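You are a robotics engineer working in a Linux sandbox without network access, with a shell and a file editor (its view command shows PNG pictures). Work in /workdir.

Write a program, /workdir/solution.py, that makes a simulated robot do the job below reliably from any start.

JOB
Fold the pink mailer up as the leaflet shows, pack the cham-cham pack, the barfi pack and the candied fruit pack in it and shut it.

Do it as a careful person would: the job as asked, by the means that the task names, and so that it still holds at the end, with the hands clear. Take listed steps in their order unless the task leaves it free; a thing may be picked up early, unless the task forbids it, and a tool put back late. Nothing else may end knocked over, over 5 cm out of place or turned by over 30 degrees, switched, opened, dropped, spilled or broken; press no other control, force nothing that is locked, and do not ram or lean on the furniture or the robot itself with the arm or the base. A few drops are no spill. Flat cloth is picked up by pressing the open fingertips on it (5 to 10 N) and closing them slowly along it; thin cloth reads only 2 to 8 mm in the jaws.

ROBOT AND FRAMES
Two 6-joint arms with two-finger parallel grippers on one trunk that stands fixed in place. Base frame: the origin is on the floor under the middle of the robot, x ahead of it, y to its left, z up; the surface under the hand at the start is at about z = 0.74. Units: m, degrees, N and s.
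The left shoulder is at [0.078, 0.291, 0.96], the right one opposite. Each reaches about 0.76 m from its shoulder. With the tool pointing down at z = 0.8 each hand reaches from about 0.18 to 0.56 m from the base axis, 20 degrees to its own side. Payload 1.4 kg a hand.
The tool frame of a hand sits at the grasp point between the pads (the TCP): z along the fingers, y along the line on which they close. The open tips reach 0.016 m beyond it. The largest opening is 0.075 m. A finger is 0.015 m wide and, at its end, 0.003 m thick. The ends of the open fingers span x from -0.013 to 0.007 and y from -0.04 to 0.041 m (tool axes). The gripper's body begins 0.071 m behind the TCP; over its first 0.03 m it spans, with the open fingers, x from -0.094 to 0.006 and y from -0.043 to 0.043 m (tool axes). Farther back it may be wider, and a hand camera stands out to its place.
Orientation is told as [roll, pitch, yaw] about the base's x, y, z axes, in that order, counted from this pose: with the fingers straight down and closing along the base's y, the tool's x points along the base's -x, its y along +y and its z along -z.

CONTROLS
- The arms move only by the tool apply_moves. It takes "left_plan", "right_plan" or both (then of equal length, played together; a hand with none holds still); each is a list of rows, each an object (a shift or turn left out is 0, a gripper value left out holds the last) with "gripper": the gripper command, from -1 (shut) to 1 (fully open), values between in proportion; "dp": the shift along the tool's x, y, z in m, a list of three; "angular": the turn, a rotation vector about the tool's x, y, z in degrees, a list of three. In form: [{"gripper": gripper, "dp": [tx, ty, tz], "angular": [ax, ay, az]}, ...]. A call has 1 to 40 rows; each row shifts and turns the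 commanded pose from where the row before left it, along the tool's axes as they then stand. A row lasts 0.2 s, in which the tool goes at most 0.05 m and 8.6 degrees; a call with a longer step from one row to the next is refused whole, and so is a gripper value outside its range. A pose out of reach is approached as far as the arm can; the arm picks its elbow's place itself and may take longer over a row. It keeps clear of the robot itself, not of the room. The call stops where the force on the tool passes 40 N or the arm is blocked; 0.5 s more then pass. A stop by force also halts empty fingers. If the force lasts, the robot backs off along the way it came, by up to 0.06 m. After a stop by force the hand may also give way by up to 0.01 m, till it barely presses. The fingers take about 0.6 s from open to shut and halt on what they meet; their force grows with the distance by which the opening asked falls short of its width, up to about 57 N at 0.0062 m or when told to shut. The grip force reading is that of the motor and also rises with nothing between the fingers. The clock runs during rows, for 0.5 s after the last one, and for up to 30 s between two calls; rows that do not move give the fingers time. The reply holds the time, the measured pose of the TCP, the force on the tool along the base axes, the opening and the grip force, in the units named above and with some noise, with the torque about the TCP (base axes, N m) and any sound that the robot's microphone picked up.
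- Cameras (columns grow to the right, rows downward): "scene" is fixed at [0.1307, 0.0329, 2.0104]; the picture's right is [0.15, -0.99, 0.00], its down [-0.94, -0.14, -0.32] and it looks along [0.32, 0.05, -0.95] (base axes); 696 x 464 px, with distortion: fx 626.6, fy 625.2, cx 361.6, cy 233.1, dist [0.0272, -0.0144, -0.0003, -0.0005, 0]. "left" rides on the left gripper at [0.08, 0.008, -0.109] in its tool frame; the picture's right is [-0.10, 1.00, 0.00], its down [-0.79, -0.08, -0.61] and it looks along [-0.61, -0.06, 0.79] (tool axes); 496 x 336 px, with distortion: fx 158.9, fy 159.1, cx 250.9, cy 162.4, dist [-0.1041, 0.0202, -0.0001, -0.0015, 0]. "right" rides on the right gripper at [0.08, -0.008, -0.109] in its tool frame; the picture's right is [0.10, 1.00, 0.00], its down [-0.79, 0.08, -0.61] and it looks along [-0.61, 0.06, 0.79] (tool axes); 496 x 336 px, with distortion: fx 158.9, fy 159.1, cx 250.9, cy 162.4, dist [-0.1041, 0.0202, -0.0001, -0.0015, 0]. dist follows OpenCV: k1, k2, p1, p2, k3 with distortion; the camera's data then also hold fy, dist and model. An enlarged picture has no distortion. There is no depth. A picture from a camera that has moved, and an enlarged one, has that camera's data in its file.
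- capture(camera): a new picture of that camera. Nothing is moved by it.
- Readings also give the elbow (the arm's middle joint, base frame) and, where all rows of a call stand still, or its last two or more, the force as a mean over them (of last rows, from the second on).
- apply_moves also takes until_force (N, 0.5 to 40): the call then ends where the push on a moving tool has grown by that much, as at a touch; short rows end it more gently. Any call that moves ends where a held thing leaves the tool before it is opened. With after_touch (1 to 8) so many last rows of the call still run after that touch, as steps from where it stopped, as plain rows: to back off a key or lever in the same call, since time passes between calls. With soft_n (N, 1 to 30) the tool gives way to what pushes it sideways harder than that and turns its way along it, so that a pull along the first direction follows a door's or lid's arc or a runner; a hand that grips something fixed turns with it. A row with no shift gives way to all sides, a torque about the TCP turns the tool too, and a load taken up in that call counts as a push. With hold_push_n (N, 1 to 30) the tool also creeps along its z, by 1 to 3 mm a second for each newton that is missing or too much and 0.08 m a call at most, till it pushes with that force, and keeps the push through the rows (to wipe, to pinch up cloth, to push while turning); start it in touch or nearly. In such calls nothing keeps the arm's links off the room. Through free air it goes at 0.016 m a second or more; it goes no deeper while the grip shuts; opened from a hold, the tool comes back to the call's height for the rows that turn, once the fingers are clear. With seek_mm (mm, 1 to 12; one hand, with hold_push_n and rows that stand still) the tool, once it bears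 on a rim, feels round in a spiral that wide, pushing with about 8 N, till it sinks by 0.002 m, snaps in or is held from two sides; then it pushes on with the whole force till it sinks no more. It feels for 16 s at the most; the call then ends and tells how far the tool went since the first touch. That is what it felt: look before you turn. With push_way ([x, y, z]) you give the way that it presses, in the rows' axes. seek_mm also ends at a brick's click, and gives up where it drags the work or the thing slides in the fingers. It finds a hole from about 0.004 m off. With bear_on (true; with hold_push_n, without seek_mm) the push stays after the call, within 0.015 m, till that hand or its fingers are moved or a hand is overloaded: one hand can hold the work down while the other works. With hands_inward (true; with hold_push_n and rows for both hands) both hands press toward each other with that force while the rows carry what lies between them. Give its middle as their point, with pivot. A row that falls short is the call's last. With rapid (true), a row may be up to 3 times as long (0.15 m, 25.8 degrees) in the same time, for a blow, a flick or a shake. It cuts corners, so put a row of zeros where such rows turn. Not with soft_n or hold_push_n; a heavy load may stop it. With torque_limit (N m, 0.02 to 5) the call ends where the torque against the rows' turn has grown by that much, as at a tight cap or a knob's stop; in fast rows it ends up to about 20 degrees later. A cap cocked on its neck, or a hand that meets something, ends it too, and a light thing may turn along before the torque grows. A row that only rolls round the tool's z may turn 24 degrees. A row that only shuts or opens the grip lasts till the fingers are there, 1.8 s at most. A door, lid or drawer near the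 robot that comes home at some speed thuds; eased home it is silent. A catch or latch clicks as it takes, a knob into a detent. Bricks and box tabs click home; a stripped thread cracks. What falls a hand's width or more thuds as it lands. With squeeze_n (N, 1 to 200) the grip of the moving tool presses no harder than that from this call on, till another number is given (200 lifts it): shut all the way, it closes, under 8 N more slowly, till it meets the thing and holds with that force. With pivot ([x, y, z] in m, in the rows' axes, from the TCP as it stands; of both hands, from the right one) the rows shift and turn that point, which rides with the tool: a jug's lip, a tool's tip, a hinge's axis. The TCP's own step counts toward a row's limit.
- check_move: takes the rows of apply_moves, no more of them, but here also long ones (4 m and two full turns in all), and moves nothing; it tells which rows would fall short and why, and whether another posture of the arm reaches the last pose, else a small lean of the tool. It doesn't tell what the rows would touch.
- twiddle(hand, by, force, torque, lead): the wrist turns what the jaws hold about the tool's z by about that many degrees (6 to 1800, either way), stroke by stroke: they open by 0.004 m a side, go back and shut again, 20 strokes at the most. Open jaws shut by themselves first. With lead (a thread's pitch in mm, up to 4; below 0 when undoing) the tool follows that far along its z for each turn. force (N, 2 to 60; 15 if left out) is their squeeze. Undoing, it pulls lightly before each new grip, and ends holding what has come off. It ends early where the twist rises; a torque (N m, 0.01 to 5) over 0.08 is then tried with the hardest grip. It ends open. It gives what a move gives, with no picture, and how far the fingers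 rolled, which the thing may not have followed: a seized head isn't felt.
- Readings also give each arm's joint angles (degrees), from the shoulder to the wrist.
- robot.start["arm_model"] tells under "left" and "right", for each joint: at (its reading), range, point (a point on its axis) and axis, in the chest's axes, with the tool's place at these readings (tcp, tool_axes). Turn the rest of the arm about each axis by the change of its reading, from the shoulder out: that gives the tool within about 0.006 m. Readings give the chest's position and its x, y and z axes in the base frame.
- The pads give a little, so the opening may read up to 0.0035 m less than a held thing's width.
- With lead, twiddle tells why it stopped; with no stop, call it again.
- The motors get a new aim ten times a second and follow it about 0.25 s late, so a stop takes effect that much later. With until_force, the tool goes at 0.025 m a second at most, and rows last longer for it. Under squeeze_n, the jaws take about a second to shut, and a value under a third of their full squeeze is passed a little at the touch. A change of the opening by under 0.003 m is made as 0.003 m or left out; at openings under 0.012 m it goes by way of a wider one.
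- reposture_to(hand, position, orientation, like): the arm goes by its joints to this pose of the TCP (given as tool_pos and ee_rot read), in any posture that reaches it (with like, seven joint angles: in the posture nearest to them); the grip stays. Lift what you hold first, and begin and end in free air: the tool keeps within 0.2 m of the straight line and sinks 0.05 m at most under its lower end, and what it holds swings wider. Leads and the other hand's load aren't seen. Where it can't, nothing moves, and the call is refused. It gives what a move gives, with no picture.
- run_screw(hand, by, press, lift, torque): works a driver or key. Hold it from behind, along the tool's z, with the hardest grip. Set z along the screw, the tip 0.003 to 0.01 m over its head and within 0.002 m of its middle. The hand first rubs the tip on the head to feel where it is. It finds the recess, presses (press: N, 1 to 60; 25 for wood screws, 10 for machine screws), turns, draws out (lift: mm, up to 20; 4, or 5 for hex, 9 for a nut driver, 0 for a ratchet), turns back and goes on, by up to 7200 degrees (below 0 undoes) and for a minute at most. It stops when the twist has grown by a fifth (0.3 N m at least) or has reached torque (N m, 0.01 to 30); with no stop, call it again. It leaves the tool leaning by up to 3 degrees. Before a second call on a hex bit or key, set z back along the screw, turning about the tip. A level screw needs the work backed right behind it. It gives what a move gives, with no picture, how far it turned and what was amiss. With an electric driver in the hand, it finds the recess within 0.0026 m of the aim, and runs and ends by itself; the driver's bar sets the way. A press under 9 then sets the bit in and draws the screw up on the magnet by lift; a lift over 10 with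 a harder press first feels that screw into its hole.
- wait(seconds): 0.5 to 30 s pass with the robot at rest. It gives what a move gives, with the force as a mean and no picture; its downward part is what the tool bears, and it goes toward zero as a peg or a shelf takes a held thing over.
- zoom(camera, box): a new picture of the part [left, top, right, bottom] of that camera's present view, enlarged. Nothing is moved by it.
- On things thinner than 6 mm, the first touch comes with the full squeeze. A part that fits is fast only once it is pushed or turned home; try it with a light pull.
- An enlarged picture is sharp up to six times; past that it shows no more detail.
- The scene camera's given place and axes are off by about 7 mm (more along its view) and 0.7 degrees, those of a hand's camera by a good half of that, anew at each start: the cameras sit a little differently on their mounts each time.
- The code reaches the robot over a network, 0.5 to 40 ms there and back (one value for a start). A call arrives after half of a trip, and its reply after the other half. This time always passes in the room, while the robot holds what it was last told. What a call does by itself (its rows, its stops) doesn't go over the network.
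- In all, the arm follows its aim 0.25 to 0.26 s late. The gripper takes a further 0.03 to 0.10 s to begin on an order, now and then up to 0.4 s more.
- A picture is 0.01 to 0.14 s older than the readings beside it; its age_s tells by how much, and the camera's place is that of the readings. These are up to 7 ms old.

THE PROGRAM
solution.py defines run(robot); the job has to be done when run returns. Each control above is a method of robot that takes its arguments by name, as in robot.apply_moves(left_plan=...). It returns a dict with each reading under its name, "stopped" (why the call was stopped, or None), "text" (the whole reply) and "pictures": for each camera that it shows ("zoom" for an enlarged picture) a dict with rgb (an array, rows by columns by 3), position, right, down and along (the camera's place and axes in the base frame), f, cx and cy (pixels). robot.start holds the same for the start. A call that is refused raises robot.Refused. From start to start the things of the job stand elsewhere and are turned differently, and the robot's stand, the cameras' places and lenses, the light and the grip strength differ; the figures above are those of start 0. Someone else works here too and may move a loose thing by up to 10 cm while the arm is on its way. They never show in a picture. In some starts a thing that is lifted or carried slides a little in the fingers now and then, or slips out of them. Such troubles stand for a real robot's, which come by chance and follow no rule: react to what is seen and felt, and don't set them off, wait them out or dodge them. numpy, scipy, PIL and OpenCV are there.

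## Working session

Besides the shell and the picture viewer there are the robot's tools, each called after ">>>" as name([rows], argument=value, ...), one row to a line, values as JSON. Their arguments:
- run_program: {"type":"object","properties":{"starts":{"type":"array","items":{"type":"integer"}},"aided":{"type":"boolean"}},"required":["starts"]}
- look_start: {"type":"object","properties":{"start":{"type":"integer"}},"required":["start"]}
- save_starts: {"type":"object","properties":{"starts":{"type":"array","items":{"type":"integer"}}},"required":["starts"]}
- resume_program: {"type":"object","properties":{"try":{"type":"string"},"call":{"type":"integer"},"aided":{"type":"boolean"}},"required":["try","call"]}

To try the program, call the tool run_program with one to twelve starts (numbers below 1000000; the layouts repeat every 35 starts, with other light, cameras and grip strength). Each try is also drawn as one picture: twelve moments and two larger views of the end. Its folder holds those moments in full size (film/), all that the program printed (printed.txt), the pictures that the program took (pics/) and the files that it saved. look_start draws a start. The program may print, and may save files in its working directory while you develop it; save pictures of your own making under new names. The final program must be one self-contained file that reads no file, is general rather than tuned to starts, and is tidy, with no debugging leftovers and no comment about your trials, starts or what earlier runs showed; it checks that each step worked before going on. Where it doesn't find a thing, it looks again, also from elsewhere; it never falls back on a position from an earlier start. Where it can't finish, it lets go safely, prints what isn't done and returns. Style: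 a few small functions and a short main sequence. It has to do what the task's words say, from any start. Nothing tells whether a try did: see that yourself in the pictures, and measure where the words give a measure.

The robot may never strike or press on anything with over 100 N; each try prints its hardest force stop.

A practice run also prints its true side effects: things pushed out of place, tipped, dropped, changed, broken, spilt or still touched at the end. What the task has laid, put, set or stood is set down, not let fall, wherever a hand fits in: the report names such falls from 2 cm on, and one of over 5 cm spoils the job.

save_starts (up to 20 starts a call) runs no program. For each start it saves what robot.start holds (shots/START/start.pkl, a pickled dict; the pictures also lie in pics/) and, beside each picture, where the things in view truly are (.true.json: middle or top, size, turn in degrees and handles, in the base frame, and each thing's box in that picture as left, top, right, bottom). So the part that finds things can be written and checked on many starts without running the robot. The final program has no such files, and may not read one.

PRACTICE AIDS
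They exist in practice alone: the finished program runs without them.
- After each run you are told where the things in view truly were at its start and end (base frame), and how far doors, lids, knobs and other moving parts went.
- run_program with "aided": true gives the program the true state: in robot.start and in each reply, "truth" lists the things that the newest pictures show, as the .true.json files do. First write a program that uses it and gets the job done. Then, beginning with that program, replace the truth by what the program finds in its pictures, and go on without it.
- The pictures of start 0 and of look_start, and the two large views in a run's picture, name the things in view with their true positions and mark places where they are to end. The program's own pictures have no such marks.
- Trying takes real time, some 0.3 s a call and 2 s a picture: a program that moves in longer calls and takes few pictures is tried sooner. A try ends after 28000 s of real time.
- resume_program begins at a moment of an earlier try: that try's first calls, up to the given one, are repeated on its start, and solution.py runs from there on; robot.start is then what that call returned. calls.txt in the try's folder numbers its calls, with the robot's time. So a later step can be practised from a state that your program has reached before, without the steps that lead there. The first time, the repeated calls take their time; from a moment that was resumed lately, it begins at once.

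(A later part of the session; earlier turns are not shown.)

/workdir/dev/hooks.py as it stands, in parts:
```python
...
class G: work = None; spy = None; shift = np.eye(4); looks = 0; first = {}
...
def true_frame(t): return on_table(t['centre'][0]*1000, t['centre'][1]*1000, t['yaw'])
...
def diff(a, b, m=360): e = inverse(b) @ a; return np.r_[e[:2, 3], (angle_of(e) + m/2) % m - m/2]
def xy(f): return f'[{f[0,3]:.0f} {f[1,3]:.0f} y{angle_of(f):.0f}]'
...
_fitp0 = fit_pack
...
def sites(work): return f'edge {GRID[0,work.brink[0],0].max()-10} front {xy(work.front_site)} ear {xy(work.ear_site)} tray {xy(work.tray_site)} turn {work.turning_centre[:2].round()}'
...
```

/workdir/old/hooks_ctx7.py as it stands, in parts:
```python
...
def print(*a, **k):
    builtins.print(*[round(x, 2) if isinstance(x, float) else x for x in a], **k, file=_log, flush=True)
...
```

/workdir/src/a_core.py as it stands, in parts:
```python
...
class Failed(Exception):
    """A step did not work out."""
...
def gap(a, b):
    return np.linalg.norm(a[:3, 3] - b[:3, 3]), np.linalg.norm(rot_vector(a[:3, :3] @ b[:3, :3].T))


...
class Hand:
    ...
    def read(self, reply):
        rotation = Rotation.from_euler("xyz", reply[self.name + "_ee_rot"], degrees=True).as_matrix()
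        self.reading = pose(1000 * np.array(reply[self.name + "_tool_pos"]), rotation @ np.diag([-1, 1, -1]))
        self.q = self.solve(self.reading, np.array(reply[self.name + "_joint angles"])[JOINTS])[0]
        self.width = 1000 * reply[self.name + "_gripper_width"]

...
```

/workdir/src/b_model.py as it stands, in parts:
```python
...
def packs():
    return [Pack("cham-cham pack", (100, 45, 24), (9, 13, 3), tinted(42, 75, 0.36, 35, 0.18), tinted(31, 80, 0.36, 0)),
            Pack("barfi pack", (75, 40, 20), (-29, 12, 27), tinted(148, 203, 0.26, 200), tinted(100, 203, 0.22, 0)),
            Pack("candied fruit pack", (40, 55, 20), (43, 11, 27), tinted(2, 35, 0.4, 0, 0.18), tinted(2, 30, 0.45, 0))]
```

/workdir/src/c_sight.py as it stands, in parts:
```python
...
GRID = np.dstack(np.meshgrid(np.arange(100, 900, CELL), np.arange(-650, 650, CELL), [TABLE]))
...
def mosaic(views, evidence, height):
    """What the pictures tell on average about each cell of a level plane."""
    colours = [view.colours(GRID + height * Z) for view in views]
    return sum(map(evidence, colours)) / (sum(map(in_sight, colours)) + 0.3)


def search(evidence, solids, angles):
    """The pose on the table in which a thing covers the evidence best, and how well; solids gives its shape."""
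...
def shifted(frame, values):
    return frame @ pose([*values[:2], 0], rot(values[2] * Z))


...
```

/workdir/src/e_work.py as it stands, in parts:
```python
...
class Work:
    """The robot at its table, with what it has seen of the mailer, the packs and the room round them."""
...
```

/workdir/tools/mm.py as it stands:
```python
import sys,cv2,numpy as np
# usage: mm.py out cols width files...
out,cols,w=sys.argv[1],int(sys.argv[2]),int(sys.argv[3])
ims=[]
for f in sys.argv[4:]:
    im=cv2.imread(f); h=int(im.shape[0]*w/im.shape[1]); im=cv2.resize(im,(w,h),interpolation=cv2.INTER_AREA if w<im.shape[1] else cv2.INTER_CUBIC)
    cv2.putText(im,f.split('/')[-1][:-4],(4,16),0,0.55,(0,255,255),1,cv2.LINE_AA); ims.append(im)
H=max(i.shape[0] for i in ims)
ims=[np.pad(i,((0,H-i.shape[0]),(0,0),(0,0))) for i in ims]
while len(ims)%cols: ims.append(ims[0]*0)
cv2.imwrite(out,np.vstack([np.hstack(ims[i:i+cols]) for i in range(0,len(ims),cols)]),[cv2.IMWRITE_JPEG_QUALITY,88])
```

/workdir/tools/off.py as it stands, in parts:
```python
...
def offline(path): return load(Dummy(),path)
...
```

```bash
cd /workdir; cat src/h_lid.py; cat dev/hooks.py; cat tools/build.sh tools/ed.py tools/off.py tools/brief.sh
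```

```text
# ---------------------------------------------------------------- the lid

LID_SITE = on_table(462, -10, -89)


def on_wing(box, s, angle, back=0):
    return box.bent({("wing", s): angle}).panel(("wing", s)) @ aim([s * 108, 167, 1.5], [-s, -0.8, 0], -Y) @ pose(-back * Z)


def across_wing(box, s, u, front, opening):
    """Station with the jaws across a wing's crease, one finger in front of the wing and one behind the lid."""
    return box.frame @ aim([s * u, front + opening / 2, 116], [-s, 0, -0.8], -Z), (), opening


def crease_wings(work):
    """Grip both wings, carry the mailer out by them, swing each past square, then pinch both flat onto the lid."""
    rig, box = work.rig, work.box
    there = Box(LID_SITE, box.angles)
    sides = {hand: -hand.side for hand in rig.hands}

    def both(stations, **options):
        rig.move({hand: stations(s) for hand, s in sides.items()}, **options)

    start = {s: box.angles["wing", s] for s in (1, -1)}
    rig.travel({hand: on_wing(box, s, start[s], 50) for hand, s in sides.items()}, grip=dict.fromkeys(sides, 40))
    take_card(rig, {hand: on_wing(box, s, start[s]) for hand, s in sides.items()})
    both(lambda s: [on_wing(Box(blend(box.frame, there.frame, share), box.angles), s, start[s] + share * (80 - start[s]))
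                    for share in np.linspace(0, 1, 9)[1:]], step=10, rest=2)
    work.box = there
    for swings in ((0, 14, 28), (14, 0, -14, -28)):
        both(lambda s: [on_wing(there, s, 90 + s * swing) for swing in swings], step=12, rest=1)
        rig.robot.wait(seconds=7)
    both(lambda s: [on_wing(there, s, angle) for angle in (80 - 15 * s, 70)], step=15)
    rig.grip(dict.fromkeys(sides, 24), rest=2)
    both(lambda s: [on_wing(there, s, 70, 35), pose(there.way(s * 35 * X)) @ on_wing(there, s, 60, 35),
                    across_wing(there, s, 120, 20, 38)], rest=1)
    both(lambda s: [across_wing(there, s, *at) for at in ((92, 20, 38), (76, 20, 38), (62, 21, 36), (50, 24, 32))], step=6, rest=1)
    both(lambda s: across_wing(there, s, 48, 45, 9), step=4, rest=7)
    both(lambda s: [across_wing(there, s, *at) for at in ((50, 24, 32), (76, 20, 38), (130, 20, 38))], step=10)


def fold_wings(work):
    """Crease the lid's wings so that they stand square to it."""
    for _ in range(3):
        work.perform({("wing", 1): 93, ("wing", -1): 93, "lid": 0}, crease_wings)
        if min(work.box.angles["wing", s] for s in (1, -1)) > 78:
            return
    raise Failed("the lid's wings do not stay folded")


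def on_flap(box, angle, back=0):
    return box.bent({"flap": angle}).panel("flap") @ aim([51, 240, 1.5], [-slope(70), -1, 0], Y) @ pose(-back * Z)


def astride(box, lid, along, pitch, opening, load=(0, 0), off=0):
    """Station with the back fingertip on the lid, so far from its hinge, and the front one toward the flap."""
    turn = rot(pitch * X)
    tip = box.bent({"lid": lid}).local([12, 109.5 + along, -off], "lid") - turn @ Y * opening / 2
    return box.frame @ pose(tip, turn @ aim(Z, [-slope(42), 0, -1], X)[:3, :3]), box.way([0, *load]), opening


def crease_flap(work):
    """Grip the flap from the side and bend it square; it springs back by almost half."""
    rig, box, hand = work.rig, work.box, work.rig.right
    there, start = Box(LID_SITE, box.angles), box.angles["flap"]
    rig.travel({hand: pose(box.way(15 * X)) @ on_flap(box, start + 8, 45)}, grip={hand: 44})
    take_card(rig, {hand: [on_flap(box, start + 4, 35), on_flap(box, start)]})
    rig.move({hand: on_flap(there, start)}, step=10)
    work.box = there
    rig.move({hand: [(on_flap(there, angle), -5 * Z) for angle in np.linspace(start, 96, 6)]}, step=8, rest=2)
    rig.robot.wait(seconds=7)
    rig.move({hand: [on_flap(there, 80), on_flap(there, 60)]}, step=12)
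    rig.grip({hand: 24}, rest=2)
    rig.move({hand: on_flap(there, 60, 70)})


def fold_flap(work):
    """Crease the tuck flap."""
    for _ in range(3):
        work.perform({"flap": 56, "lid": 0}, crease_flap)
        if work.box.angles["flap"] > 40:
            return
    raise Failed("the flap does not stay folded")


def tuck_in(work):
    """Push the flap past square with the front fingertip, wedge it against the lid and lead it in behind the front wall."""
    rig, box, hand = work.rig, work.box, work.rig.right

    def pushing(lid, flap, force):
        tip = box.bent({"lid": lid, "flap": flap}).local([0, 250, 0], "flap")
        return astride(box, 0, tip[2] - 56.5, 0, 48, (0, -force), off=tip[1] - 5)

    def wedging(lid, flap, on_flap_at, on_lid_at, load):
        bent = box.bent({"lid": lid, "flap": flap})
        chord = bent.local([0, 209 - on_lid_at, 0], "lid") - bent.local([0, 209 + on_flap_at, 0], "flap")
        return astride(box, lid, 99.5 - on_lid_at, np.degrees(np.arctan2(chord[2], chord[1])), np.linalg.norm(chord), load)

    first = pushing(0, 55, 0)[0]
    rig.travel({hand: raised(first, 55)}, grip={hand: 48})
    rig.move({hand: raised(first, 12)}, step=12)
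    rig.move({hand: [pushing(*at) for at in ((0, 58, 0), (6, 75, 1.8), (10, 90, 3.5), (11, 102, 3.5), (12, 112, 3))]}, step=6, rest=1)
    rig.move({hand: [wedging(*at) for at in (
        (16, 112, 42, 22, (-1.2, -3.5)), (22, 112, 42, 24, (-2, -4)), (30, 112, 41, 26, (-1.8, -4)),
        (42, 112, 40, 28, (-1.2, -4.2)), (54, 112, 40, 28, (-1, -4.2)), (62, 112, 38, 30, (-1, -4.2)),
        (70, 110, 33, 36, (-1, -4.2)))]}, step=6, rest=1)
    rig.move({hand: [astride(box, lid, 63, pitch, opening, (-1, -force)) for lid, pitch, opening, force in (
        (72, 12, 46, 5), (74, -12, 48, 5.5), (82, -12, 48, 6), (90, -12, 48, 9))]}, step=5, rest=3)
    rig.back_off([hand], up=60)


def press_lid(work):
    """Press the lid home near its front edge."""
    rig, hand = work.rig, work.rig.right
    spot = lowest(lean(work.box.frame, [8, -28, 61], 1, 22, 0, X))
    rig.travel({hand: [over(spot, 140), raised(spot, 45)]}, grip={hand: 0})
    rig.move({hand: [(spot, -2 * Z), (spot, -10 * Z)]}, step=6, rest=10)
    rig.back_off([hand], up=50)


def shut_lid(work):
    """Shut the lid with its wings and flap inside the walls."""
    for _ in range(4):
        work.attempt(tuck_in if work.box.angles["lid"] < 68 else press_lid)
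        work.box = work.box.bent({"flap": 90, ("wing", 1): 92, ("wing", -1): 92})
        work.look({"lid": 88})
        if work.box.angles["lid"] > 86:
            return
    raise Failed("the lid does not stay shut")


# ---------------------------------------------------------------- the job

STEPS = [make_room, fold_front, fold_ears, fold_right_side, fold_left_side, pack_all, fold_wings, fold_flap, shut_lid]


def run(robot):
    rig, steps = Rig(robot), list(STEPS)
    try:
        work = Work(rig)
        while steps:
            steps[0](work)
            steps.pop(0)
    except (Failed, robot.Refused) as error:
        release(rig)
        print(f"Stopped: {error}. Not done:", ", ".join(step.__name__.replace("_", " ") for step in steps))


# ---- dev hooks
import pickle, json, time, os, builtins, traceback, sys
np.set_printoptions(precision=1, suppress=True, linewidth=200)
_log = open('log.txt', 'w') if 'NOLOG' not in globals() else None
def log(*a, **k):
    builtins.print(*[round(float(x), 2) if isinstance(x, (float, np.floating)) else x for x in a], **k, file=_log, flush=True)
SHORT = {'front wall': 'F', 'back wall': 'B', 'lid': 'L', 'tuck flap': 'T'}
NAMES = {'front wall': 'front', 'back wall': 'back', 'lid': 'lid', 'tuck flap': 'flap'}
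for _s, _k in (('left', -1), ('right', 1)):
    for _n, _m, _c in (('front ear', 'front ear', 'fe'), ('back ear', 'back ear', 'be'), ('lid wing', 'wing', 'w'), ('outer wall', 'outer', 'o'), ('wall top', 'top', 't'), ('inner wall', 'inner', 'i')):
        NAMES[f'{_s} {_n}'] = (_m, _k); SHORT[f'{_s} {_n}'] = _s[0] + _c
KEY = {NAMES[n]: SHORT[n] for n in NAMES}
class G: work = None; spy = None; shift = np.eye(4); looks = 0; first = {}
class Spy:
    """counts calls, keeps truth"""
    def __init__(s, robot, n=0):
        s._r = robot; s.start = robot.start; s.Refused = robot.Refused; s.n = n; s.truth = {}; s.fresh = {}; s.clock = 0; s.force = {}; s.note(robot.start); G.spy = s
    def note(s, r):
        if r.get('truth'): s.fresh = {t['name'].replace('pink mailer ', ''): t for t in r['truth']}; s.truth.update(s.fresh)
        s.clock = r.get('clock', s.clock)
        for h in ('left', 'right'): s.force[h] = np.array(r.get(h + '_ft_force', s.force.get(h, np.zeros(3))))
        if r.get('stopped'): log('  STOP', s.n, r['stopped'][:200])
        for line in r.get('text', '').split('\n'):
            if any(w in line.lower() for w in ('sound', 'click', 'thud', 'short', 'heard')): log('  TEXT', s.n, line[:260])
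    def __getattr__(s, name):
        if name.startswith('_'): raise AttributeError(name)
        def f(**k):
            try: r = getattr(s._r, name)(**k)
            except s.Refused as e:
                log('  REFUSED', s.n, str(e)[:300]); raise
            s.n += 1; s.note(r); return r
        return f
def true_frame(t): return on_table(t['centre'][0]*1000, t['centre'][1]*1000, t['yaw'])
def tbox(t=None, f=None):
    t, f = t or G.spy.truth, f or t or G.spy.fresh
    if 'pink mailer' not in t: return None
    m = t['pink mailer']; yaw = [m['yaw']]
    for n, off in (('back wall', 0), ('front wall', 180), ('right outer wall', -90), ('left outer wall', 90)):
        if n in f and 'pink mailer' in f: yaw.append(m['yaw'] + wrap(np.degrees(np.arctan2(f[n]['axis'][1], f[n]['axis'][0])) - off - m['yaw']))
    return Box(G.shift @ on_table(m['centre'][0]*1000, m['centre'][1]*1000, np.mean(yaw)), {NAMES[n]: v['now'] for n, v in t.items() if n in NAMES})
def diff(a, b, m=360): e = inverse(b) @ a; return np.r_[e[:2, 3], (angle_of(e) + m/2) % m - m/2]
def xy(f): return f'[{f[0,3]:.0f} {f[1,3]:.0f} y{angle_of(f):.0f}]'
def angs(b): return ' '.join(f'{KEY[n]}{a:.0f}' for n, a in b.angles.items() if n in KEY and abs(a) > 0.6)
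def tr():
    b = tbox()
    if b is None: return ''
    m = G.spy.truth['pink mailer']
    return f"{xy(b.frame)}{'' if m['tilt'] == 0 else ' t%d' % m['tilt']} " + angs(b)
def tpacks():
    b = tbox(); out = ''
    for n, t in G.spy.truth.items():
        if 'pack' in n:
            p = place(G.shift, np.array(t['centre']) * 1000); l = place(inverse(b.frame), p)
            out += f" {n[:4]}" + (f"in{l.round()}y{wrap(t['yaw'] - angle_of(b.frame)):.0f}" if abs(l[0]) < 90 and abs(l[1]) < 60 else f"{p.round()}y{t['yaw']:.0f}") + (f"t{t['tilt']}" if t['tilt'] else '')
    return out
def caller():
    f = sys._getframe(2)
    while f.f_code.co_name in ('travel', 'grip', 'back_off', 'both', '<genexpr>', '<dictcomp>', '_move'): f = f.f_back
    return f'{f.f_code.co_name}:{f.f_lineno}'
_move0 = Rig.move
def _move(rig, plans, *a, **k):
    try: return _move0(rig, plans, *a, **k)
    finally:
        if G.work is not None:
            out = f'#{G.spy.n} t{G.spy.clock:.0f} {caller()} '; box = (tbox() or G.work.box).frame
            for h in plans:
                p = h.tips()[:3, 3]; e = p - h.tips(h.goal)[:3, 3]
                out += f'{h.name[0]}{place(inverse(box), p).round().astype(int).tolist()} e{(e @ box[:3, :3]).round().astype(int).tolist()} r{gap(h.tips(), h.tips(h.goal))[1]:.0f} w{h.width:.1f} '.replace(',', '')
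            log(out + '| ' + tr())
Rig.move = _move
def pack_view(v):
    return v.lens, cv2.imencode('.jpg', v.rgb, [1, 96, cv2.IMWRITE_JPEG_SAMPLING_FACTOR, cv2.IMWRITE_JPEG_SAMPLING_FACTOR_444])[1], v.name, v.q, v.frame, v.gain
def unpack_view(lens, jpg, name, q, frame, gain):
    v = View(dict(lens, rgb=cv2.imdecode(jpg, 1)), name, q); v.frame, v.gain = frame, gain; return v
_view0 = View.__init__
def _view(v, picture, *a):
    _view0(v, picture, *a); v.rgb = np.ascontiguousarray(np.asarray(picture['rgb'])[..., :3]).astype(np.uint8)
View.__init__ = _view
def dump(kind, views, **more):
    if _log is None: return
    pickle.dump(dict(views=[pack_view(v) for v in views], truth=G.spy.truth, fresh=G.spy.fresh, shift=G.shift, **more), open(f'{kind}_{G.spy.n:03d}.pkl', 'wb'))
def undump(path):
    d = pickle.load(open(path, 'rb')); d['views'] = [unpack_view(*v) for v in d['views']]; return d
_fit0 = fit_box
def fit_box(views, box, names=(), *a, **k):
    t0 = time.process_time(); found, agreed = _fit0(views, box, names, *a, **k)
    if _log:
        b = tbox(); dump('look', views, frame=box.frame, angles=box.angles, names=names)
        log(f'LOOK #{G.spy.n} agreed {agreed:.2f} {xy(found.frame)} moved', diff(found.frame, box.frame), *(['err', diff(found.frame, b.frame)] if b else []),
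            *[f'{KEY[n]}{found.angles[n]:.0f}' + (f'/{b.angles[n]:.0f}' if b else '') for n in names], f'cpu{time.process_time() - t0:.1f}', tpacks() if b else '')
    return found, agreed
_fitp0 = fit_pack
def fit_pack(views, pack, frame, *a, **k):
    found, agreed = _fitp0(views, pack, frame, *a, **k)
    if _log:
        t = G.spy.truth.get(pack.name)
        if len(views) < 10: dump('pack', views, frame=frame, name=pack.name)
        log(f'PACK #{G.spy.n} {pack.name[:5]} agreed {agreed:.2f} {xy(found)}', *(['err', diff(found, G.shift @ true_frame(t), 90)] if t else []))
    return found, agreed
_attempt0 = Work.attempt
def _attempt(work, action, *a, **k):
    def logged(*a):
        try: return action(*a)
        except Exception as e: log('FAILED', action.__name__, type(e).__name__, str(e)[:200]); raise
    log('TRY', action.__name__, *[x.name if hasattr(x, 'name') else xy(x) if getattr(x, 'shape', 0) == (4, 4) else x for x in a[:2]])
    return _attempt0(work, logged, *a, **k)
Work.attempt = _attempt
_cal0 = calibrate
def calibrate(rig):
    blank, views = _cal0(rig)
    if _log:
        if 'pink mailer' in G.spy.truth: G.shift = np.eye(4); G.shift = blank @ inverse(tbox().frame)
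        log('CAL', xy(blank), 'shift', diff(G.shift @ on_table(400, 0, 0), on_table(400, 0, 0)), 't', G.spy.clock, [h.offsets for h in rig.hands])
    return blank, views
def save(work, tag):
    rig = work.rig
    d = {k: v for k, v in work.__dict__.items() if k not in ('rig', 'box', 'loose', 'views', 'packed')}
    pk = lambda ps: [{k: v for k, v in p.__dict__.items() if k not in ('colour', 'shaded')} for p in ps]
    pickle.dump(dict(n=G.spy.n, truth=G.spy.truth, shift=G.shift, hands=[h.__dict__ for h in rig.hands], rig={k: v for k, v in rig.__dict__.items() if k not in ('left', 'right', 'hands', 'robot')},
                     work=d, box=(work.box.frame, work.box.angles), loose=pk(work.loose), views=[pack_view(v) for v in work.views]), open(f'ck_{tag}.pkl', 'wb'))
    log('CHECKPOINT', tag, 'call', G.spy.n, 't', G.spy.clock, f'cpu{time.process_time():.0f}')
def load_rig(robot, d):
    rig = Rig.__new__(Rig); rig.__dict__.update(d['rig']); rig.hands = (Hand.__new__(Hand), Hand.__new__(Hand))
    for h, v in zip(rig.hands, d['hands']): h.__dict__.update(v)
    rig.left, rig.right = rig.hands; rig.robot = Spy(robot, d['n']); rig.robot.truth = dict(d['truth'], **rig.robot.truth); G.shift = d['shift']
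    return rig
def load(robot, path):
    d = pickle.load(open('/workdir/runs/' + path, 'rb'))
    work = Work.__new__(Work); work.__dict__.update(d['work']); work.rig = load_rig(robot, d); work.box = Box(*d['box']); work.views = [unpack_view(*v) for v in d['views']]
    work.loose = []
    if 'edge' in d['work']: work.brink = GRID[..., 0] <= work.edge + 10
    for p in packs():
        for v in d['loose']:
            if v['name'] == p.name: p.frame = v['frame']; work.loose.append(p)
    G.work = work
    return work
def sites(work): return f'edge {GRID[0,work.brink[0],0].max()-10} front {xy(work.front_site)} ear {xy(work.ear_site)} tray {xy(work.tray_site)} turn {work.turning_centre[:2].round()}'
RESUME, UNTIL = None, None
def run(robot):
    t0 = time.time(); names = [s.__name__ for s in STEPS]; steps = list(STEPS); rig = None
    try:
        if RESUME:
            work = load(robot, f'{RESUME[0]}/ck_{RESUME[1]}.pkl'); steps = steps[names.index(RESUME[1]):]; rig = work.rig
        else:
            rig = Rig(Spy(robot)); G.work = work = Work(rig)
        log('SITES', sites(work))
        for step in steps:
            save(work, step.__name__)
            if step.__name__ == UNTIL: break
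            step(work)
        log('END', G.spy.clock, tr(), tpacks() if tbox() else '')
    except (Failed, robot.Refused) as e:
        log('GIVEN UP', G.spy.n, e, '|', ' > '.join(f'{f.name}:{f.lineno}' for f in traceback.extract_tb(e.__traceback__))); release(rig); print('given up:', e)
    except Exception: log(traceback.format_exc()); print('crash')
    log('real', time.time() - t0, 'cpu', time.process_time())
#!/bin/bash
# build.sh <exp files>: dev build
cd /workdir; cat src/*.py dev/hooks.py "$@" > solution.py; python3 -m py_compile solution.py
import glob,re
def sub(old,new,count=1):
    hits=[p for p in sorted(glob.glob('/workdir/src/*.py')) if old in open(p).read()]
    assert len(hits)==1,(len(hits),old[:80]); s=open(hits[0]).read(); assert count==0 or s.count(old)==count,(s.count(old),old[:80])
    open(hits[0],'w').write(s.replace(old,new))
def func(name,new):
    """replace a top-level function or a method (name with leading spaces)"""
    ind=name[:len(name)-len(name.lstrip())]; pat=re.compile(r'^'+ind+'def '+name.strip()+r'\(.*?(?=\n+^(?:'+(ind+r'\S|' if ind else '')+r'\S)|\n*\Z)',re.S|re.M)
    hits=[p for p in sorted(glob.glob('/workdir/src/*.py')) if pat.search(open(p).read())]
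    assert len(hits)==1,(len(hits),name); s=open(hits[0]).read(); assert len(pat.findall(s))==1,name
    s=pat.sub(lambda m:new.strip('\n') if new.strip() else '@@GONE@@',s).replace('@@GONE@@\n\n\n','').replace('@@GONE@@\n\n','')
    open(hits[0],'w').write(s)
# offline: exec sources, load a checkpoint without robot
NOLOG=1
import glob
exec(''.join(open(f).read() for f in sorted(glob.glob('/workdir/src/*.py')))+open('/workdir/dev/hooks.py').read())

class Dummy:
    start={}; Refused=Exception
def offline(path): return load(Dummy(),path)
def _seg(a,b,n): return np.linspace(a,b,n)
def hand_points(w):
    P=[];tag=[]
    def add(p,t): p=np.reshape(p,(-1,3)); P.append(p); tag.extend([t]*len(p))
    for s in(1,-1):
        for z in np.arange(0,-69,-4.):
            rear=np.interp(-z,[0,50,61,68],[-5.5,-52,-70,-95]); th=np.interp(-z,[0,25,68],[2.5,6.5,24])
            for x in np.linspace(6.3,rear,int((6.3-rear)/8)+2):
                f=1 if x>-15 else 0.5
                add([[x,s*w/2,z],[x,s*(w/2+th*f),z]],'tip' if z>-13 else 'finger')
    g=lambda xs,ys,zs: np.stack(np.meshgrid(xs,ys,zs),-1)
    add(g(_seg(-96,6.5,9),_seg(-w/2-36,w/2+36,8),[-68,-78]),'carriage')
    add(g(_seg(-96,6.5,9),_seg(-42,42,7),[-78,-102]),'body')
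    for z in range(-110,-200,-15): add([[-44+29*np.cos(a),29*np.sin(a),z] for a in np.arange(0,6.28,.6)],'motor')
    add(g(_seg(-15,80,9),[0],[-138]),'stick'); add(g([72,102],[-20,20],[-122,-150]),'camera')
    return np.vstack(P),np.array(tag)
def arm_points(h,q,w):
    P,t=hand_points(w); P=place(h.tips(q),P)
    _,pts,ax=h.chain(q+h.offsets); pts=place(h.base,pts); S=[];sph=np.array([[1,0,0],[-1,0,0],[0,1,0],[0,-1,0],[0,0,1],[0,0,-1]])
    for c,r in [(pts[4]+ax[4]*d,32) for d in(-60,-30,0,25)]+[(pts[3],38)]+[(p,32) for p in _seg(pts[3],pts[2],7)]: S.append(c+r*sph)
    S=np.vstack(S); return np.vstack([P,S]),np.r_[t,['wrist']*len(S)]
def panel_gap(box,name,P):
    l=place(inverse(box.panel(name)),P); o=PANELS[name][3]; a,b=o,np.roll(o,-1,0); d=b-a
    t=np.clip(((l[:,None,:2]-a)*d).sum(-1)/(d*d).sum(-1),0,1); e=np.linalg.norm(l[:,None,:2]-a-t[...,None]*d,axis=-1).min(1)*~inside(o,l)
    return np.hypot(e,np.maximum(abs(l[:,2]-1.5)-1.5,0))
from scipy.spatial import cKDTree
def check(tag,box,items,skip=(),near=8):
    """items: {hand:(pose,w)}"""
    out=f'{tag}:'; A={}
    for h,(T,w) in items.items():
        h.range[2,0]=18
        q,m=h.joints_for(T,h.goal)
        if m>1: q,m=min((h.joints_for(T,s) for s in(h.zero,np.array([0,30,100,0,90,0.]))),key=lambda r:r[1])
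        if m<1: h.goal=q
        P,t=A[h]=arm_points(h,q,w); out+=f' {h.name[0]}{q.round().astype(int).tolist()}'+(f' MISS{m:.0f}' if m>1 else '')
        body=t!='tip'; z=P[body,2]-TABLE; i=z.argmin()
        if t[body][i]!='finger' and z[i]<40: out+=f' table:{t[body][i]}{z[i]:.0f}'
        mid=(abs(P[:,1])<260)&(P[:,2]<1000)
        if P[mid,0].min()<190: out+=f' trunk x{P[mid,0].min():.0f}'
        for n in PANELS:
            if n in skip: continue
            d=panel_gap(box,n,P[body]); i=d.argmin()
            if d[i]<near: out+=f' {n}:{t[body][i]}{d[i]:.0f}'
    if len(A)==2:
        (P,t),(Q,u)=A.values(); d,j=cKDTree(Q).query(P); i=d.argmin(); out+=f' hands {t[i]}/{u[j[i]]} {d[i]:.0f}'
    print(out.replace("'",''))
#!/bin/bash
# brief.sh run: looks, tries and failures of a run
grep -E "LOOK|TRY|FAILED|STOP|TEXT|REFUSED|GIVEN|real|CHECKPOINT|END|Error|File" /workdir/runs/$1/log.txt | sed -E 's/ cpu[0-9.]+ .*//; s/agreed //; s/ +/ /g' | cut -c1-${2:-150}
```

```bash
cd /workdir; ls runs/072_start55 runs/072_start55/pics | head -40; ls shots | head -100 | tr '\n' ' '; cat runs/072_start55/log.txt; python3 tools/mm.py /tmp/a.png 3 500 $(ls runs/072_start55/pics/*.png | head -9)
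```

```text
runs/072_start55:
calls.txt
film
film.png
log.txt
pics
printed.txt
solution.py

runs/072_start55/pics:
000_left.json
000_left.png
000_right.json
000_right.png
000_scene.json
000_scene.png
002_scene.json
002_scene.png
003_left.json
003_left.png
004_right.json
004_right.png
006_scene.json
006_scene.png
007_left.json
007_left.png
008_right.json
008_right.png
010_scene.json
010_scene.png
011_left.json
011_left.png
012_right.json
012_right.png
014_scene.json
014_scene.png
015_left.json
015_left.png
016_right.json
016_right.png
0 1 10 1001 1002 1003 1004 1005 1006 1007 1008 1009 1010 1011 1012 1013 1014 1015 1016 1017 1018 1019 1020 1021 1022 1023 1024 1025 1026 1027 1028 1029 1030 1031 1032 1033 1034 1035 1036 1037 1038 11 12 13 14 15 16 17 18 19 2 20 21 22 23 24 25 26 27 28 29 3 30 31 32 33 34 39 4 5 55 6 7 8 9 GIVEN UP 16 the flat mailer is nowhere to be seen | run:1893 > __init__:850 > calibrate:1858 > calibrate:827
real 21.44 cpu 3.38
```

View /tmp/a.png

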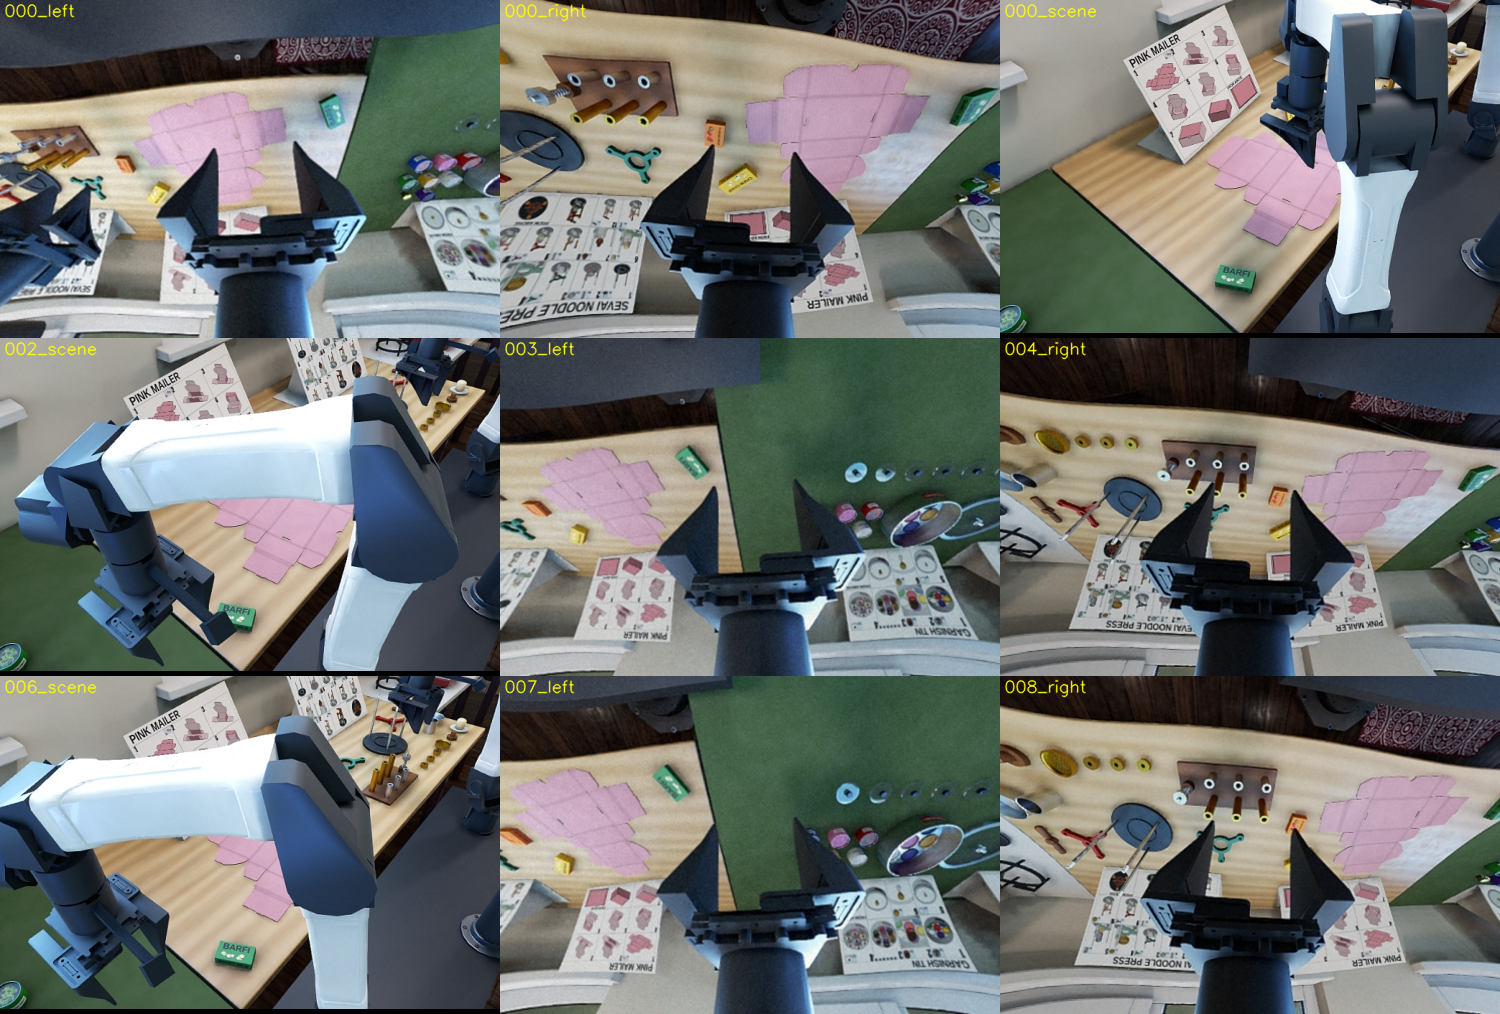

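```bash
cd /workdir; cat tools/sv.py; ls runs/*/ck_make_room.pkl | wc -l; ls runs/*/ck_make_room.pkl | sed -E 's/.*start([0-9]+).*/\1/' | awk '{print $1%35}' | sort -n | uniq | tr '\n' ' '; echo; ls runs | tail -80 | tr '\n' ' '; ls shots/0; cat tools/c3.py | head -40
```

```text
exec(open('/workdir/tools/off.py').read())
S=(0,1,7,9,10,14,15,19,27,28,29,31)
def survey_data(s):
    d=pickle.load(open(f'/workdir/runs/062_start{s}/survey.pkl','rb')); V=[]
    for l,rgb,f,n,q in d['views']:
        v=View(dict(l,rgb=rgb),n or 'scene',q); v.frame=f; V.append(v)
    d['views']=V; m=d['truth']['pink mailer']
    g={n:balance([v for v in V[:19] if v.name==n],d['B']) for n in('scene','left','right')}
    for v in V: v.gain=g[v.name]
    d['shift']=d['B']@inverse(on_table(m['centre'][0]*1000,m['centre'][1]*1000,m['yaw']))
    d['packs']={n:d['shift']@on_table(t['centre'][0]*1000,t['centre'][1]*1000,t['yaw']) for n,t in d['truth'].items() if 'pack' in n}
    return d
def survey_work(s):
    global calibrate
    d=survey_data(s); n,truth,hs,r,more=pickle.load(open(f'/workdir/runs/062_start{s}/ck_cal.pkl','rb'))
    rig=load_rig(Dummy(),dict(rig=r,hands=hs,n=n,truth=truth,shift=d['shift']))
    calibrate=lambda rig:(d['B'],d['views'][:19])
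    return Work(rig),d
42
0 1 2 3 5 6 7 8 9 10 11 12 13 14 15 16 17 18 19 21 27 28 29 31 32 34 
043_start34 044_start34 045_start34 046_start34 047_start34 048_start34 049_start34 050_start34 051_start34 052_start34 053_start34 054_start34 055_start34 056_start34 057_start34 058_start34 059_start34 060_start34 061_start34 062_start0 062_start1 062_start10 062_start14 062_start15 062_start19 062_start27 062_start28 062_start29 062_start31 062_start7 062_start9 063_start14 063_start19 063_start34 063_start9 064_start9 065_start1 065_start19 065_start27 065_start31 065_start34 065_start7 066_start7 067_start27 068_start0 068_start1 068_start10 068_start19 068_start21 068_start27 068_start28 068_start31 068_start7 068_start9 069_start0 069_start10 069_start11 069_start12 069_start13 069_start15 069_start27 069_start28 069_start29 069_start3 069_start32 069_start7 070_start13 071_start13 072_start0 072_start13 072_start37 072_start39 072_start40 072_start41 072_start43 072_start49 072_start51 072_start52 072_start53 072_start55 pics
start.pkl
exec(open('/workdir/tools/off.py').read())
import sys
for f in sorted(glob.glob('/workdir/runs/'+sys.argv[1]+'/pack_*.pkl')):
    d=undump(f); G.shift=d['shift']; t=tbox(d['truth'],d['fresh']); p=[p for p in packs() if p.name==d['name']][0]
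    if t is None or d['frame'][2,3]<741: continue
    fr,a=_fitp0(d['views'],p,d['frame'],p.shaded); tr_=d['truth'][p.name]
    print(f[14:],p.name[:5],len(d['views']),round(a,2),place(inverse(t.frame),fr[:3,3]),round(wrap(angle_of(fr)-angle_of(t.frame))),'true',place(inverse(t.frame)@G.shift,np.array(tr_['centre'])*1000),tr_['tilt'])
```

```bash
cd /workdir; cat > tools/s2.py <<'E'
exec(open('/workdir/tools/off.py').read())
import sys
def resurvey(path, scene=True):
    global calibrate
    w=offline(path); V=[v for v in w.views if scene or v.name!='scene']
    calibrate=lambda rig:(w.box.frame,V)
    Work.travel=lambda *a,**k:(_ for _ in ()).throw(Failed('needs travel'))
    return Work(w.rig),w
if __name__=='__main__':
  for f in sorted(glob.glob('/workdir/runs/0[67][892]_*/ck_make_room.pkl')):
    p=f[14:]; out=p[:11]
    try: n,w=resurvey(p,False)
    except Failed as e: print(out,e); continue
    for k in n.loose:
        t=G.spy.truth.get(k.name); out+=f' {k.name[:3]}{diff(k.frame,G.shift@true_frame(t),180).round().astype(int)}'
    near=(GRID[...,0]<650)&(abs(GRID[...,1])<500)
    out+=f' others +{(n.others&~w.others&near).sum()} -{(~n.others&w.others&near).sum()} of {(w.others&near).sum()}'
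    if sites(n)!=sites(w): out+='\n    '+sites(w)+'\n    '+sites(n)
    print(out)
E
python3 tools/s2.py
```

```text
068_start0/ cha[-1 -3  1] bar[-4  2  2] can[-2  0 89] others +28 -34 of 989
    edge 285.0 front [400 0 y-86] ear [385 0 y-90] tray [405 30 y-90] turn [445.   3.]
    edge 285.0 front [430 0 y-86] ear [385 0 y-90] tray [405 30 y-90] turn [475.   3.]
068_start1/ cha[ 2 -1  0] bar[-1 -3  0] can[ -1   0 -89] others +11 -39 of 919
    edge 190.0 front [380 10 y-66] ear [370 0 y-90] tray [405 0 y-90] turn [416.  28.]
    edge 185.0 front [380 10 y-66] ear [375 0 y-90] tray [405 0 y-90] turn [416.  28.]
068_start10 cha[-3  2  0] bar[3 0 1] can[ 0 -2 90] others +3 -14 of 1137
068_start19 cha[-2 -1  2] bar[-3 -1  0] can[  0  -1 -88] others +12 -29 of 640
068_start21 cha[1 1 0] bar[-2  6 -2] can[ 2 -1 90] others +5 -0 of 138
    edge 280.0 front [400 0 y-86] ear [385 0 y-90] tray [405 0 y-90] turn [445.   3.]
    edge 280.0 front [430 0 y-86] ear [385 0 y-90] tray [405 0 y-90] turn [475.   3.]
068_start27 cha[ 0 -1  2] bar[1 3 0] can[-3 -1 90] others +51 -3 of 403
068_start28 cha[-4 -1  0] bar[-2 -5 -3] can[-2 -1 89] others +116 -47 of 1126
068_start31 needs travel
068_start7/ cha[-1 -1  0] bar[ 6 -1  0] can[ 1 -1 89] others +23 -23 of 709
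    edge 190.0 front [355 22 y-41] ear [325 0 y-90] tray [405 0 y-90] turn [355.  56.]
    edge 190.0 front [355 22 y-41] ear [330 0 y-90] tray [405 0 y-90] turn [355.  56.]
068_start9/ cha[ 2 -1  0] bar[ 3  5 -1] can[ 1  2 89] others +35 -13 of 1159
    edge 175.0 front [375 12 y-61] ear [340 0 y-90] tray [405 0 y-90] turn [389.  34.]
    edge 175.0 front [375 12 y-61] ear [335 0 y-90] tray [405 0 y-90] turn [384.  34.]
069_start0/ cha[-1 -2  1] bar[-4  2  0] can[-1  0 89] others +23 -48 of 1010
    edge 285.0 front [400 0 y-86] ear [385 0 y-90] tray [405 30 y-90] turn [445.   3.]
    edge 285.0 front [430 0 y-86] ear [385 0 y-90] tray [405 30 y-90] turn [475.   3.]
069_start10 cha[-3  2  0] bar[3 0 1] can[  1  -2 -90] others +7 -5 of 1187
069_start11 cha[-1 -1  1] bar[ 0 -4 -3] can[-2  0 89] others +52 -26 of 1810
069_start12 cha[-1  0  0] bar[12  5  5] can[ 0 -1 86] others +68 -42 of 423
    edge 270.0 front [400 0 y-86] ear [385 0 y-90] tray [405 0 y-90] turn [445.   3.]
    edge 270.0 front [430 0 y-86] ear [385 0 y-90] tray [405 0 y-90] turn [475.   3.]
069_start13 cha[-1  0  0] bar[-3 -8  1] can[  3  -1 -90] others +39 -15 of 1070
    edge 280.0 front [400 0 y-86] ear [385 0 y-90] tray [405 45 y-90] turn [445.   3.]
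    edge 280.0 front [430 0 y-86] ear [385 0 y-90] tray [405 45 y-90] turn [475.   3.]
069_start15 cha[-3  5  1] bar[0 2 1] can[ -1   0 -87] others +7 -65 of 986
    edge 185.0 front [360 20 y-46] ear [350 0 y-90] tray [405 0 y-90] turn [387.  51.]
    edge 180.0 front [365 18 y-51] ear [350 0 y-90] tray [405 0 y-90] turn [385.  46.]
069_start27 cha[ 0 -1  3] bar[0 3 1] can[ -2  -1 -87] others +6 -9 of 442
069_start28 cha[-4 -1  0] bar[-2 -5 -2] can[-2 -1 89] others +136 -20 of 1122
069_start29 needs travel
069_start3/ cha[4 1 0] bar[6 1 3] can[ -3   3 -90] others +19 -11 of 516
069_start32 cha[0 2 0] bar[-2 -3  4] can[ -1   2 -87] others +53 -23 of 642
    edge 170.0 front [395 2 y-81] ear [385 0 y-90] tray [405 0 y-90] turn [429.  10.]
    edge 170.0 front [395 2 y-81] ear [385 0 y-90] tray [405 0 y-90] turn [434.  10.]
069_start7/ cha[-1  0 -1] bar[ 6 -1  0] can[ 2  0 89] others +27 -24 of 722
072_start0/ cha[-2 -3  1] bar[-3  3  0] can[-2  0 89] others +59 -9 of 986
072_start13 cha[-1  0  1] bar[-4 -8  2] can[  3  -1 -89] others +32 -23 of 1060
    edge 280.0 front [430 0 y-86] ear [385 0 y-90] tray [405 40 y-90] turn [475.   3.]
    edge 280.0 front [430 0 y-86] ear [385 0 y-90] tray [405 45 y-90] turn [475.   3.]
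072_start37 cha[ 0 -1  0] bar[-4 -8 -1] can[  1   2 -89] others +81 -34 of 1162
    edge 240.0 front [400 0 y-86] ear [385 0 y-90] tray [405 30 y-90] turn [445.   3.]
    edge 240.0 front [400 0 y-86] ear [385 0 y-90] tray [405 60 y-90] turn [445.   3.]
072_start40 cha[0 1 1] bar[-2 -1  3] can[  1   3 -88] others +31 -0 of 425
072_start41 cha[-1 -2  0] bar[-2 -3  1] can[ -1  -3 -89] others +15 -60 of 1062
072_start43 needs travel
072_start49 cha[ 2 -4  1] bar[-4  1  1] can[  2  -2 -89] others +0 -0 of 188
072_start51 cha[-1  3 -1] bar[5 5 1] can[-1  1 89] others +36 -11 of 953
072_start52 cha[-1  1  0] bar[8 3 6] can[  2   0 -89] others +5 -27 of 834
    edge 230.0 front [390 5 y-76] ear [375 0 y-90] tray [405 0 y-90] turn [424.  16.]
    edge 230.0 front [390 5 y-76] ear [380 0 y-90] tray [405 0 y-90] turn [424.  16.]
072_start53 cha[ 2 -2  0] bar[ 0 -3  0] can[  0   1 -86] others +0 -14 of 128
```

```bash
cd /workdir; cat > tools/s3.py <<'E'
exec(open('/workdir/tools/off.py').read())
import sys
for f in sorted(glob.glob('/workdir/runs/0[67][892]_*/ck_make_room.pkl')):
    p=f[14:]; w=offline(p); V=[v for v in w.views if v.name!='scene']; out=p[:11]+f' {len(V)}'
    for k in packs():
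        t=G.shift@true_frame(G.spy.truth[k.name])
        if k.name[0:3]=='can': t=shifted(t,[0,0,90])
        cells=~(w.others&(abs(GRID[...,1])>450))&~w.brink
        ev=np.where(cells,mosaic(V,k.colour,k.size[2]*.7),-1); g,sc=search(ev,k.solids,range(0,180,12))
        fr,a=_fitp0(V,k,g,k.colour)
        out+=f' | {k.name[:3]} {xy(t)} s{sc:.2f} a{a:.2f}'+(f' FAR{xy(g)}' if gap(g,t)[0]>25 else '')
    print(out)
E
python3 tools/s3.py; cat tools/col.py
```

```text
068_start0/ 18 | cha [554 -167 y93] s0.72 a0.67 | bar [459 371 y-36] s0.78 a0.62 | can [712 17 y6] s0.73 a0.73
068_start1/ 18 | cha [425 -271 y-25] s0.75 a0.82 | bar [395 291 y-166] s0.92 a0.60 | can [474 -184 y-106] s0.90 a0.79
068_start10 18 | cha [632 -101 y-176] s0.76 a0.80 | bar [303 312 y59] s0.78 a0.58 | can [411 -181 y4] s1.04 a0.87
068_start19 18 | cha [573 -271 y71] s0.72 a0.62 | bar [615 262 y-177] s0.74 a0.52 | can [655 -145 y108] s0.65 a0.49
068_start21 18 | cha [349 -331 y-59] s0.78 a0.92 | bar [430 278 y-29] s0.84 a0.79 | can [674 -214 y170] s0.84 a0.81
068_start27 18 | cha [415 -303 y30] s0.71 a0.85 | bar [430 264 y33] s0.86 a0.72 | can [724 -215 y-68] s0.81 a0.80
068_start28 18 | cha [286 -134 y107] s0.73 a0.80 | bar [311 385 y-145] s0.93 a0.61 | can [476 -171 y-125] s0.87 a0.74
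068_start31 18 | cha [401 -167 y147] s0.65 a0.76 | bar [347 404 y13] s0.71 a0.40 | can [614 -22 y153] s0.79 a0.73
068_start7/ 18 | cha [282 -387 y30] s0.75 a0.92 | bar [351 211 y77] s0.83 a0.65 | can [524 -269 y78] s0.81 a0.81
068_start9/ 18 | cha [337 -260 y-106] s0.81 a0.87 | bar [432 318 y-22] s0.85 a0.71 | can [447 -298 y-126] s0.84 a0.71
069_start0/ 18 | cha [555 -167 y93] s0.72 a0.68 | bar [458 371 y-36] s0.75 a0.60 | can [712 17 y6] s0.72 a0.74
069_start10 18 | cha [633 -101 y-176] s0.76 a0.80 | bar [303 312 y59] s0.78 a0.59 | can [412 -181 y4] s1.03 a0.88
069_start11 18 | cha [249 -299 y-78] s0.79 a0.91 | bar [332 272 y150] s0.85 a0.67 | can [508 -171 y-121] s0.90 a0.83
069_start12 18 | cha [492 -289 y154] s0.71 a0.73 | bar [336 263 y79] s0.84 a0.54 | can [624 -359 y141] s0.60 a0.42
069_start13 18 | cha [440 -213 y96] s0.85 a0.89 | bar [458 438 y-159] s0.73 a0.78 | can [670 -200 y95] s0.77 a0.78
069_start15 18 | cha [276 -358 y178] s0.72 a0.76 | bar [475 185 y-11] s0.87 a0.61 | can [392 -284 y-100] s0.81 a0.73
069_start27 18 | cha [416 -303 y30] s0.72 a0.84 | bar [430 264 y33] s0.86 a0.72 | can [724 -214 y-68] s0.80 a0.80
069_start28 18 | cha [286 -134 y107] s0.72 a0.80 | bar [311 384 y-145] s0.92 a0.61 | can [476 -171 y-125] s0.86 a0.74
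069_start29 18 | cha [666 -222 y119] s0.49 a0.37 FAR[650 -200 y132] | bar [551 392 y-155] s0.51 a0.37 | can [497 -206 y126] s0.85 a0.67
069_start3/ 18 | cha [320 -347 y-160] s0.80 a0.95 | bar [330 262 y59] s0.85 a0.55 | can [545 -361 y-172] s0.84 a0.77
069_start32 18 | cha [281 -170 y106] s0.79 a0.87 | bar [245 276 y-129] s0.80 a0.46 | can [426 -266 y-170] s0.78 a0.68
069_start7/ 18 | cha [282 -387 y30] s0.76 a0.92 | bar [351 211 y77] s0.84 a0.65 | can [524 -269 y78] s0.81 a0.81
072_start0/ 18 | cha [554 -167 y93] s0.71 a0.67 | bar [458 371 y-36] s0.76 a0.61 | can [712 17 y6] s0.74 a0.72
072_start13 18 | cha [440 -214 y96] s0.84 a0.88 | bar [458 438 y-159] s0.73 a0.76 | can [669 -200 y95] s0.75 a0.76
072_start37 18 | cha [299 -195 y-71] s0.70 a0.86 | bar [368 399 y-180] s0.88 a0.80 | can [567 -115 y-61] s0.90 a0.78
072_start40 18 | cha [397 -297 y-169] s0.75 a0.89 | bar [296 250 y-108] s0.76 a0.45 | can [595 -271 y14] s0.88 a0.75
072_start41 18 | cha [392 -155 y76] s0.81 a0.83 | bar [399 321 y-126] s0.89 a0.74 | can [595 -159 y-160] s0.83 a0.78
072_start43 18 | cha [378 -264 y-120] s0.77 a0.89 | bar [345 294 y14] s0.59 a0.40 | can [483 -254 y-36] s0.83 a0.81
072_start49 18 | cha [538 -401 y40] s0.74 a0.69 | bar [519 121 y-97] s0.86 a0.71 | can [536 -287 y141] s0.82 a0.75
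072_start51 18 | cha [601 -259 y171] s0.65 a0.71 | bar [482 406 y24] s0.79 a0.75 | can [419 -245 y166] s0.63 a0.88
072_start52 18 | cha [394 -304 y-172] s0.78 a0.90 | bar [291 320 y78] s0.74 a0.50 | can [524 -223 y103] s0.88 a0.78
072_start53 18 | cha [483 -283 y-11] s0.70 a0.47 | bar [424 206 y178] s0.71 a0.52 | can [440 -360 y-111] s0.56 a0.44
# colour of barfi top / green table / other packs in calibration views of all runs
exec(open('/workdir/tools/off.py').read())
R=[]
for f in sorted(glob.glob('/workdir/runs/0[67][2-9]_*/ck_make_room.pkl')):
    d=pickle.load(open(f,'rb'))
    if 'barfi pack' not in d['truth']: continue
    V=[unpack_view(*v) for v in d['views']]; t=d['truth']['barfi pack']; fr=d['shift']@true_frame(t)
    if abs(t['size'][0]-0.075)>0.01: fr=fr@pose(rotation=rot(90*Z))
    top=place(fr,np.dstack(np.meshgrid(np.linspace(-32,32,12),np.linspace(-15,15,7),[20])))
    ring=place(fr,np.array([[[*polar((0,0),r,a),0] for a in range(0,360,10)] for r in (70,90)]))
    for v in V:
        c=v.colours(top).reshape(1,-1,3); ok=in_sight(c)[0]>0.8
        if ok.mean()<0.8: continue
        h=hsv(c)[:,0]; g=(h[0]>90)&(h[0]<215)
        if g.mean()<0.5: continue
        r=v.colours(ring).reshape(1,-1,3); hr=hsv(r)[:,0]; gr=(hr[0]>90)&(hr[0]<200)&(in_sight(r)[0]>0.8)
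        R.append((f[14:-17],v.name,np.median(h[:,g],1),np.median(hr[:,gr],1) if gr.mean()>0.25 else np.full(3,np.nan)))
import itertools
for run,rows in itertools.groupby(R,lambda r:r[0]):
    rows=list(rows); out=run
    for n in ('scene','left'):
        q=[r for r in rows if r[1]==n]
        if not q: continue
        q.sort(key=lambda r:r[2][0])
        for r in {id(x):x for x in (q[0],q[-1])}.values(): out+=f' {n[0]} '+'/'.join(f'{x:.0f}' for x in r[2]*[1,100,100])+('' if np.isnan(r[3][0]) else '~'+'/'.join(f'{x:.0f}' for x in r[3]*[1,100,100]))
    print(out)
```

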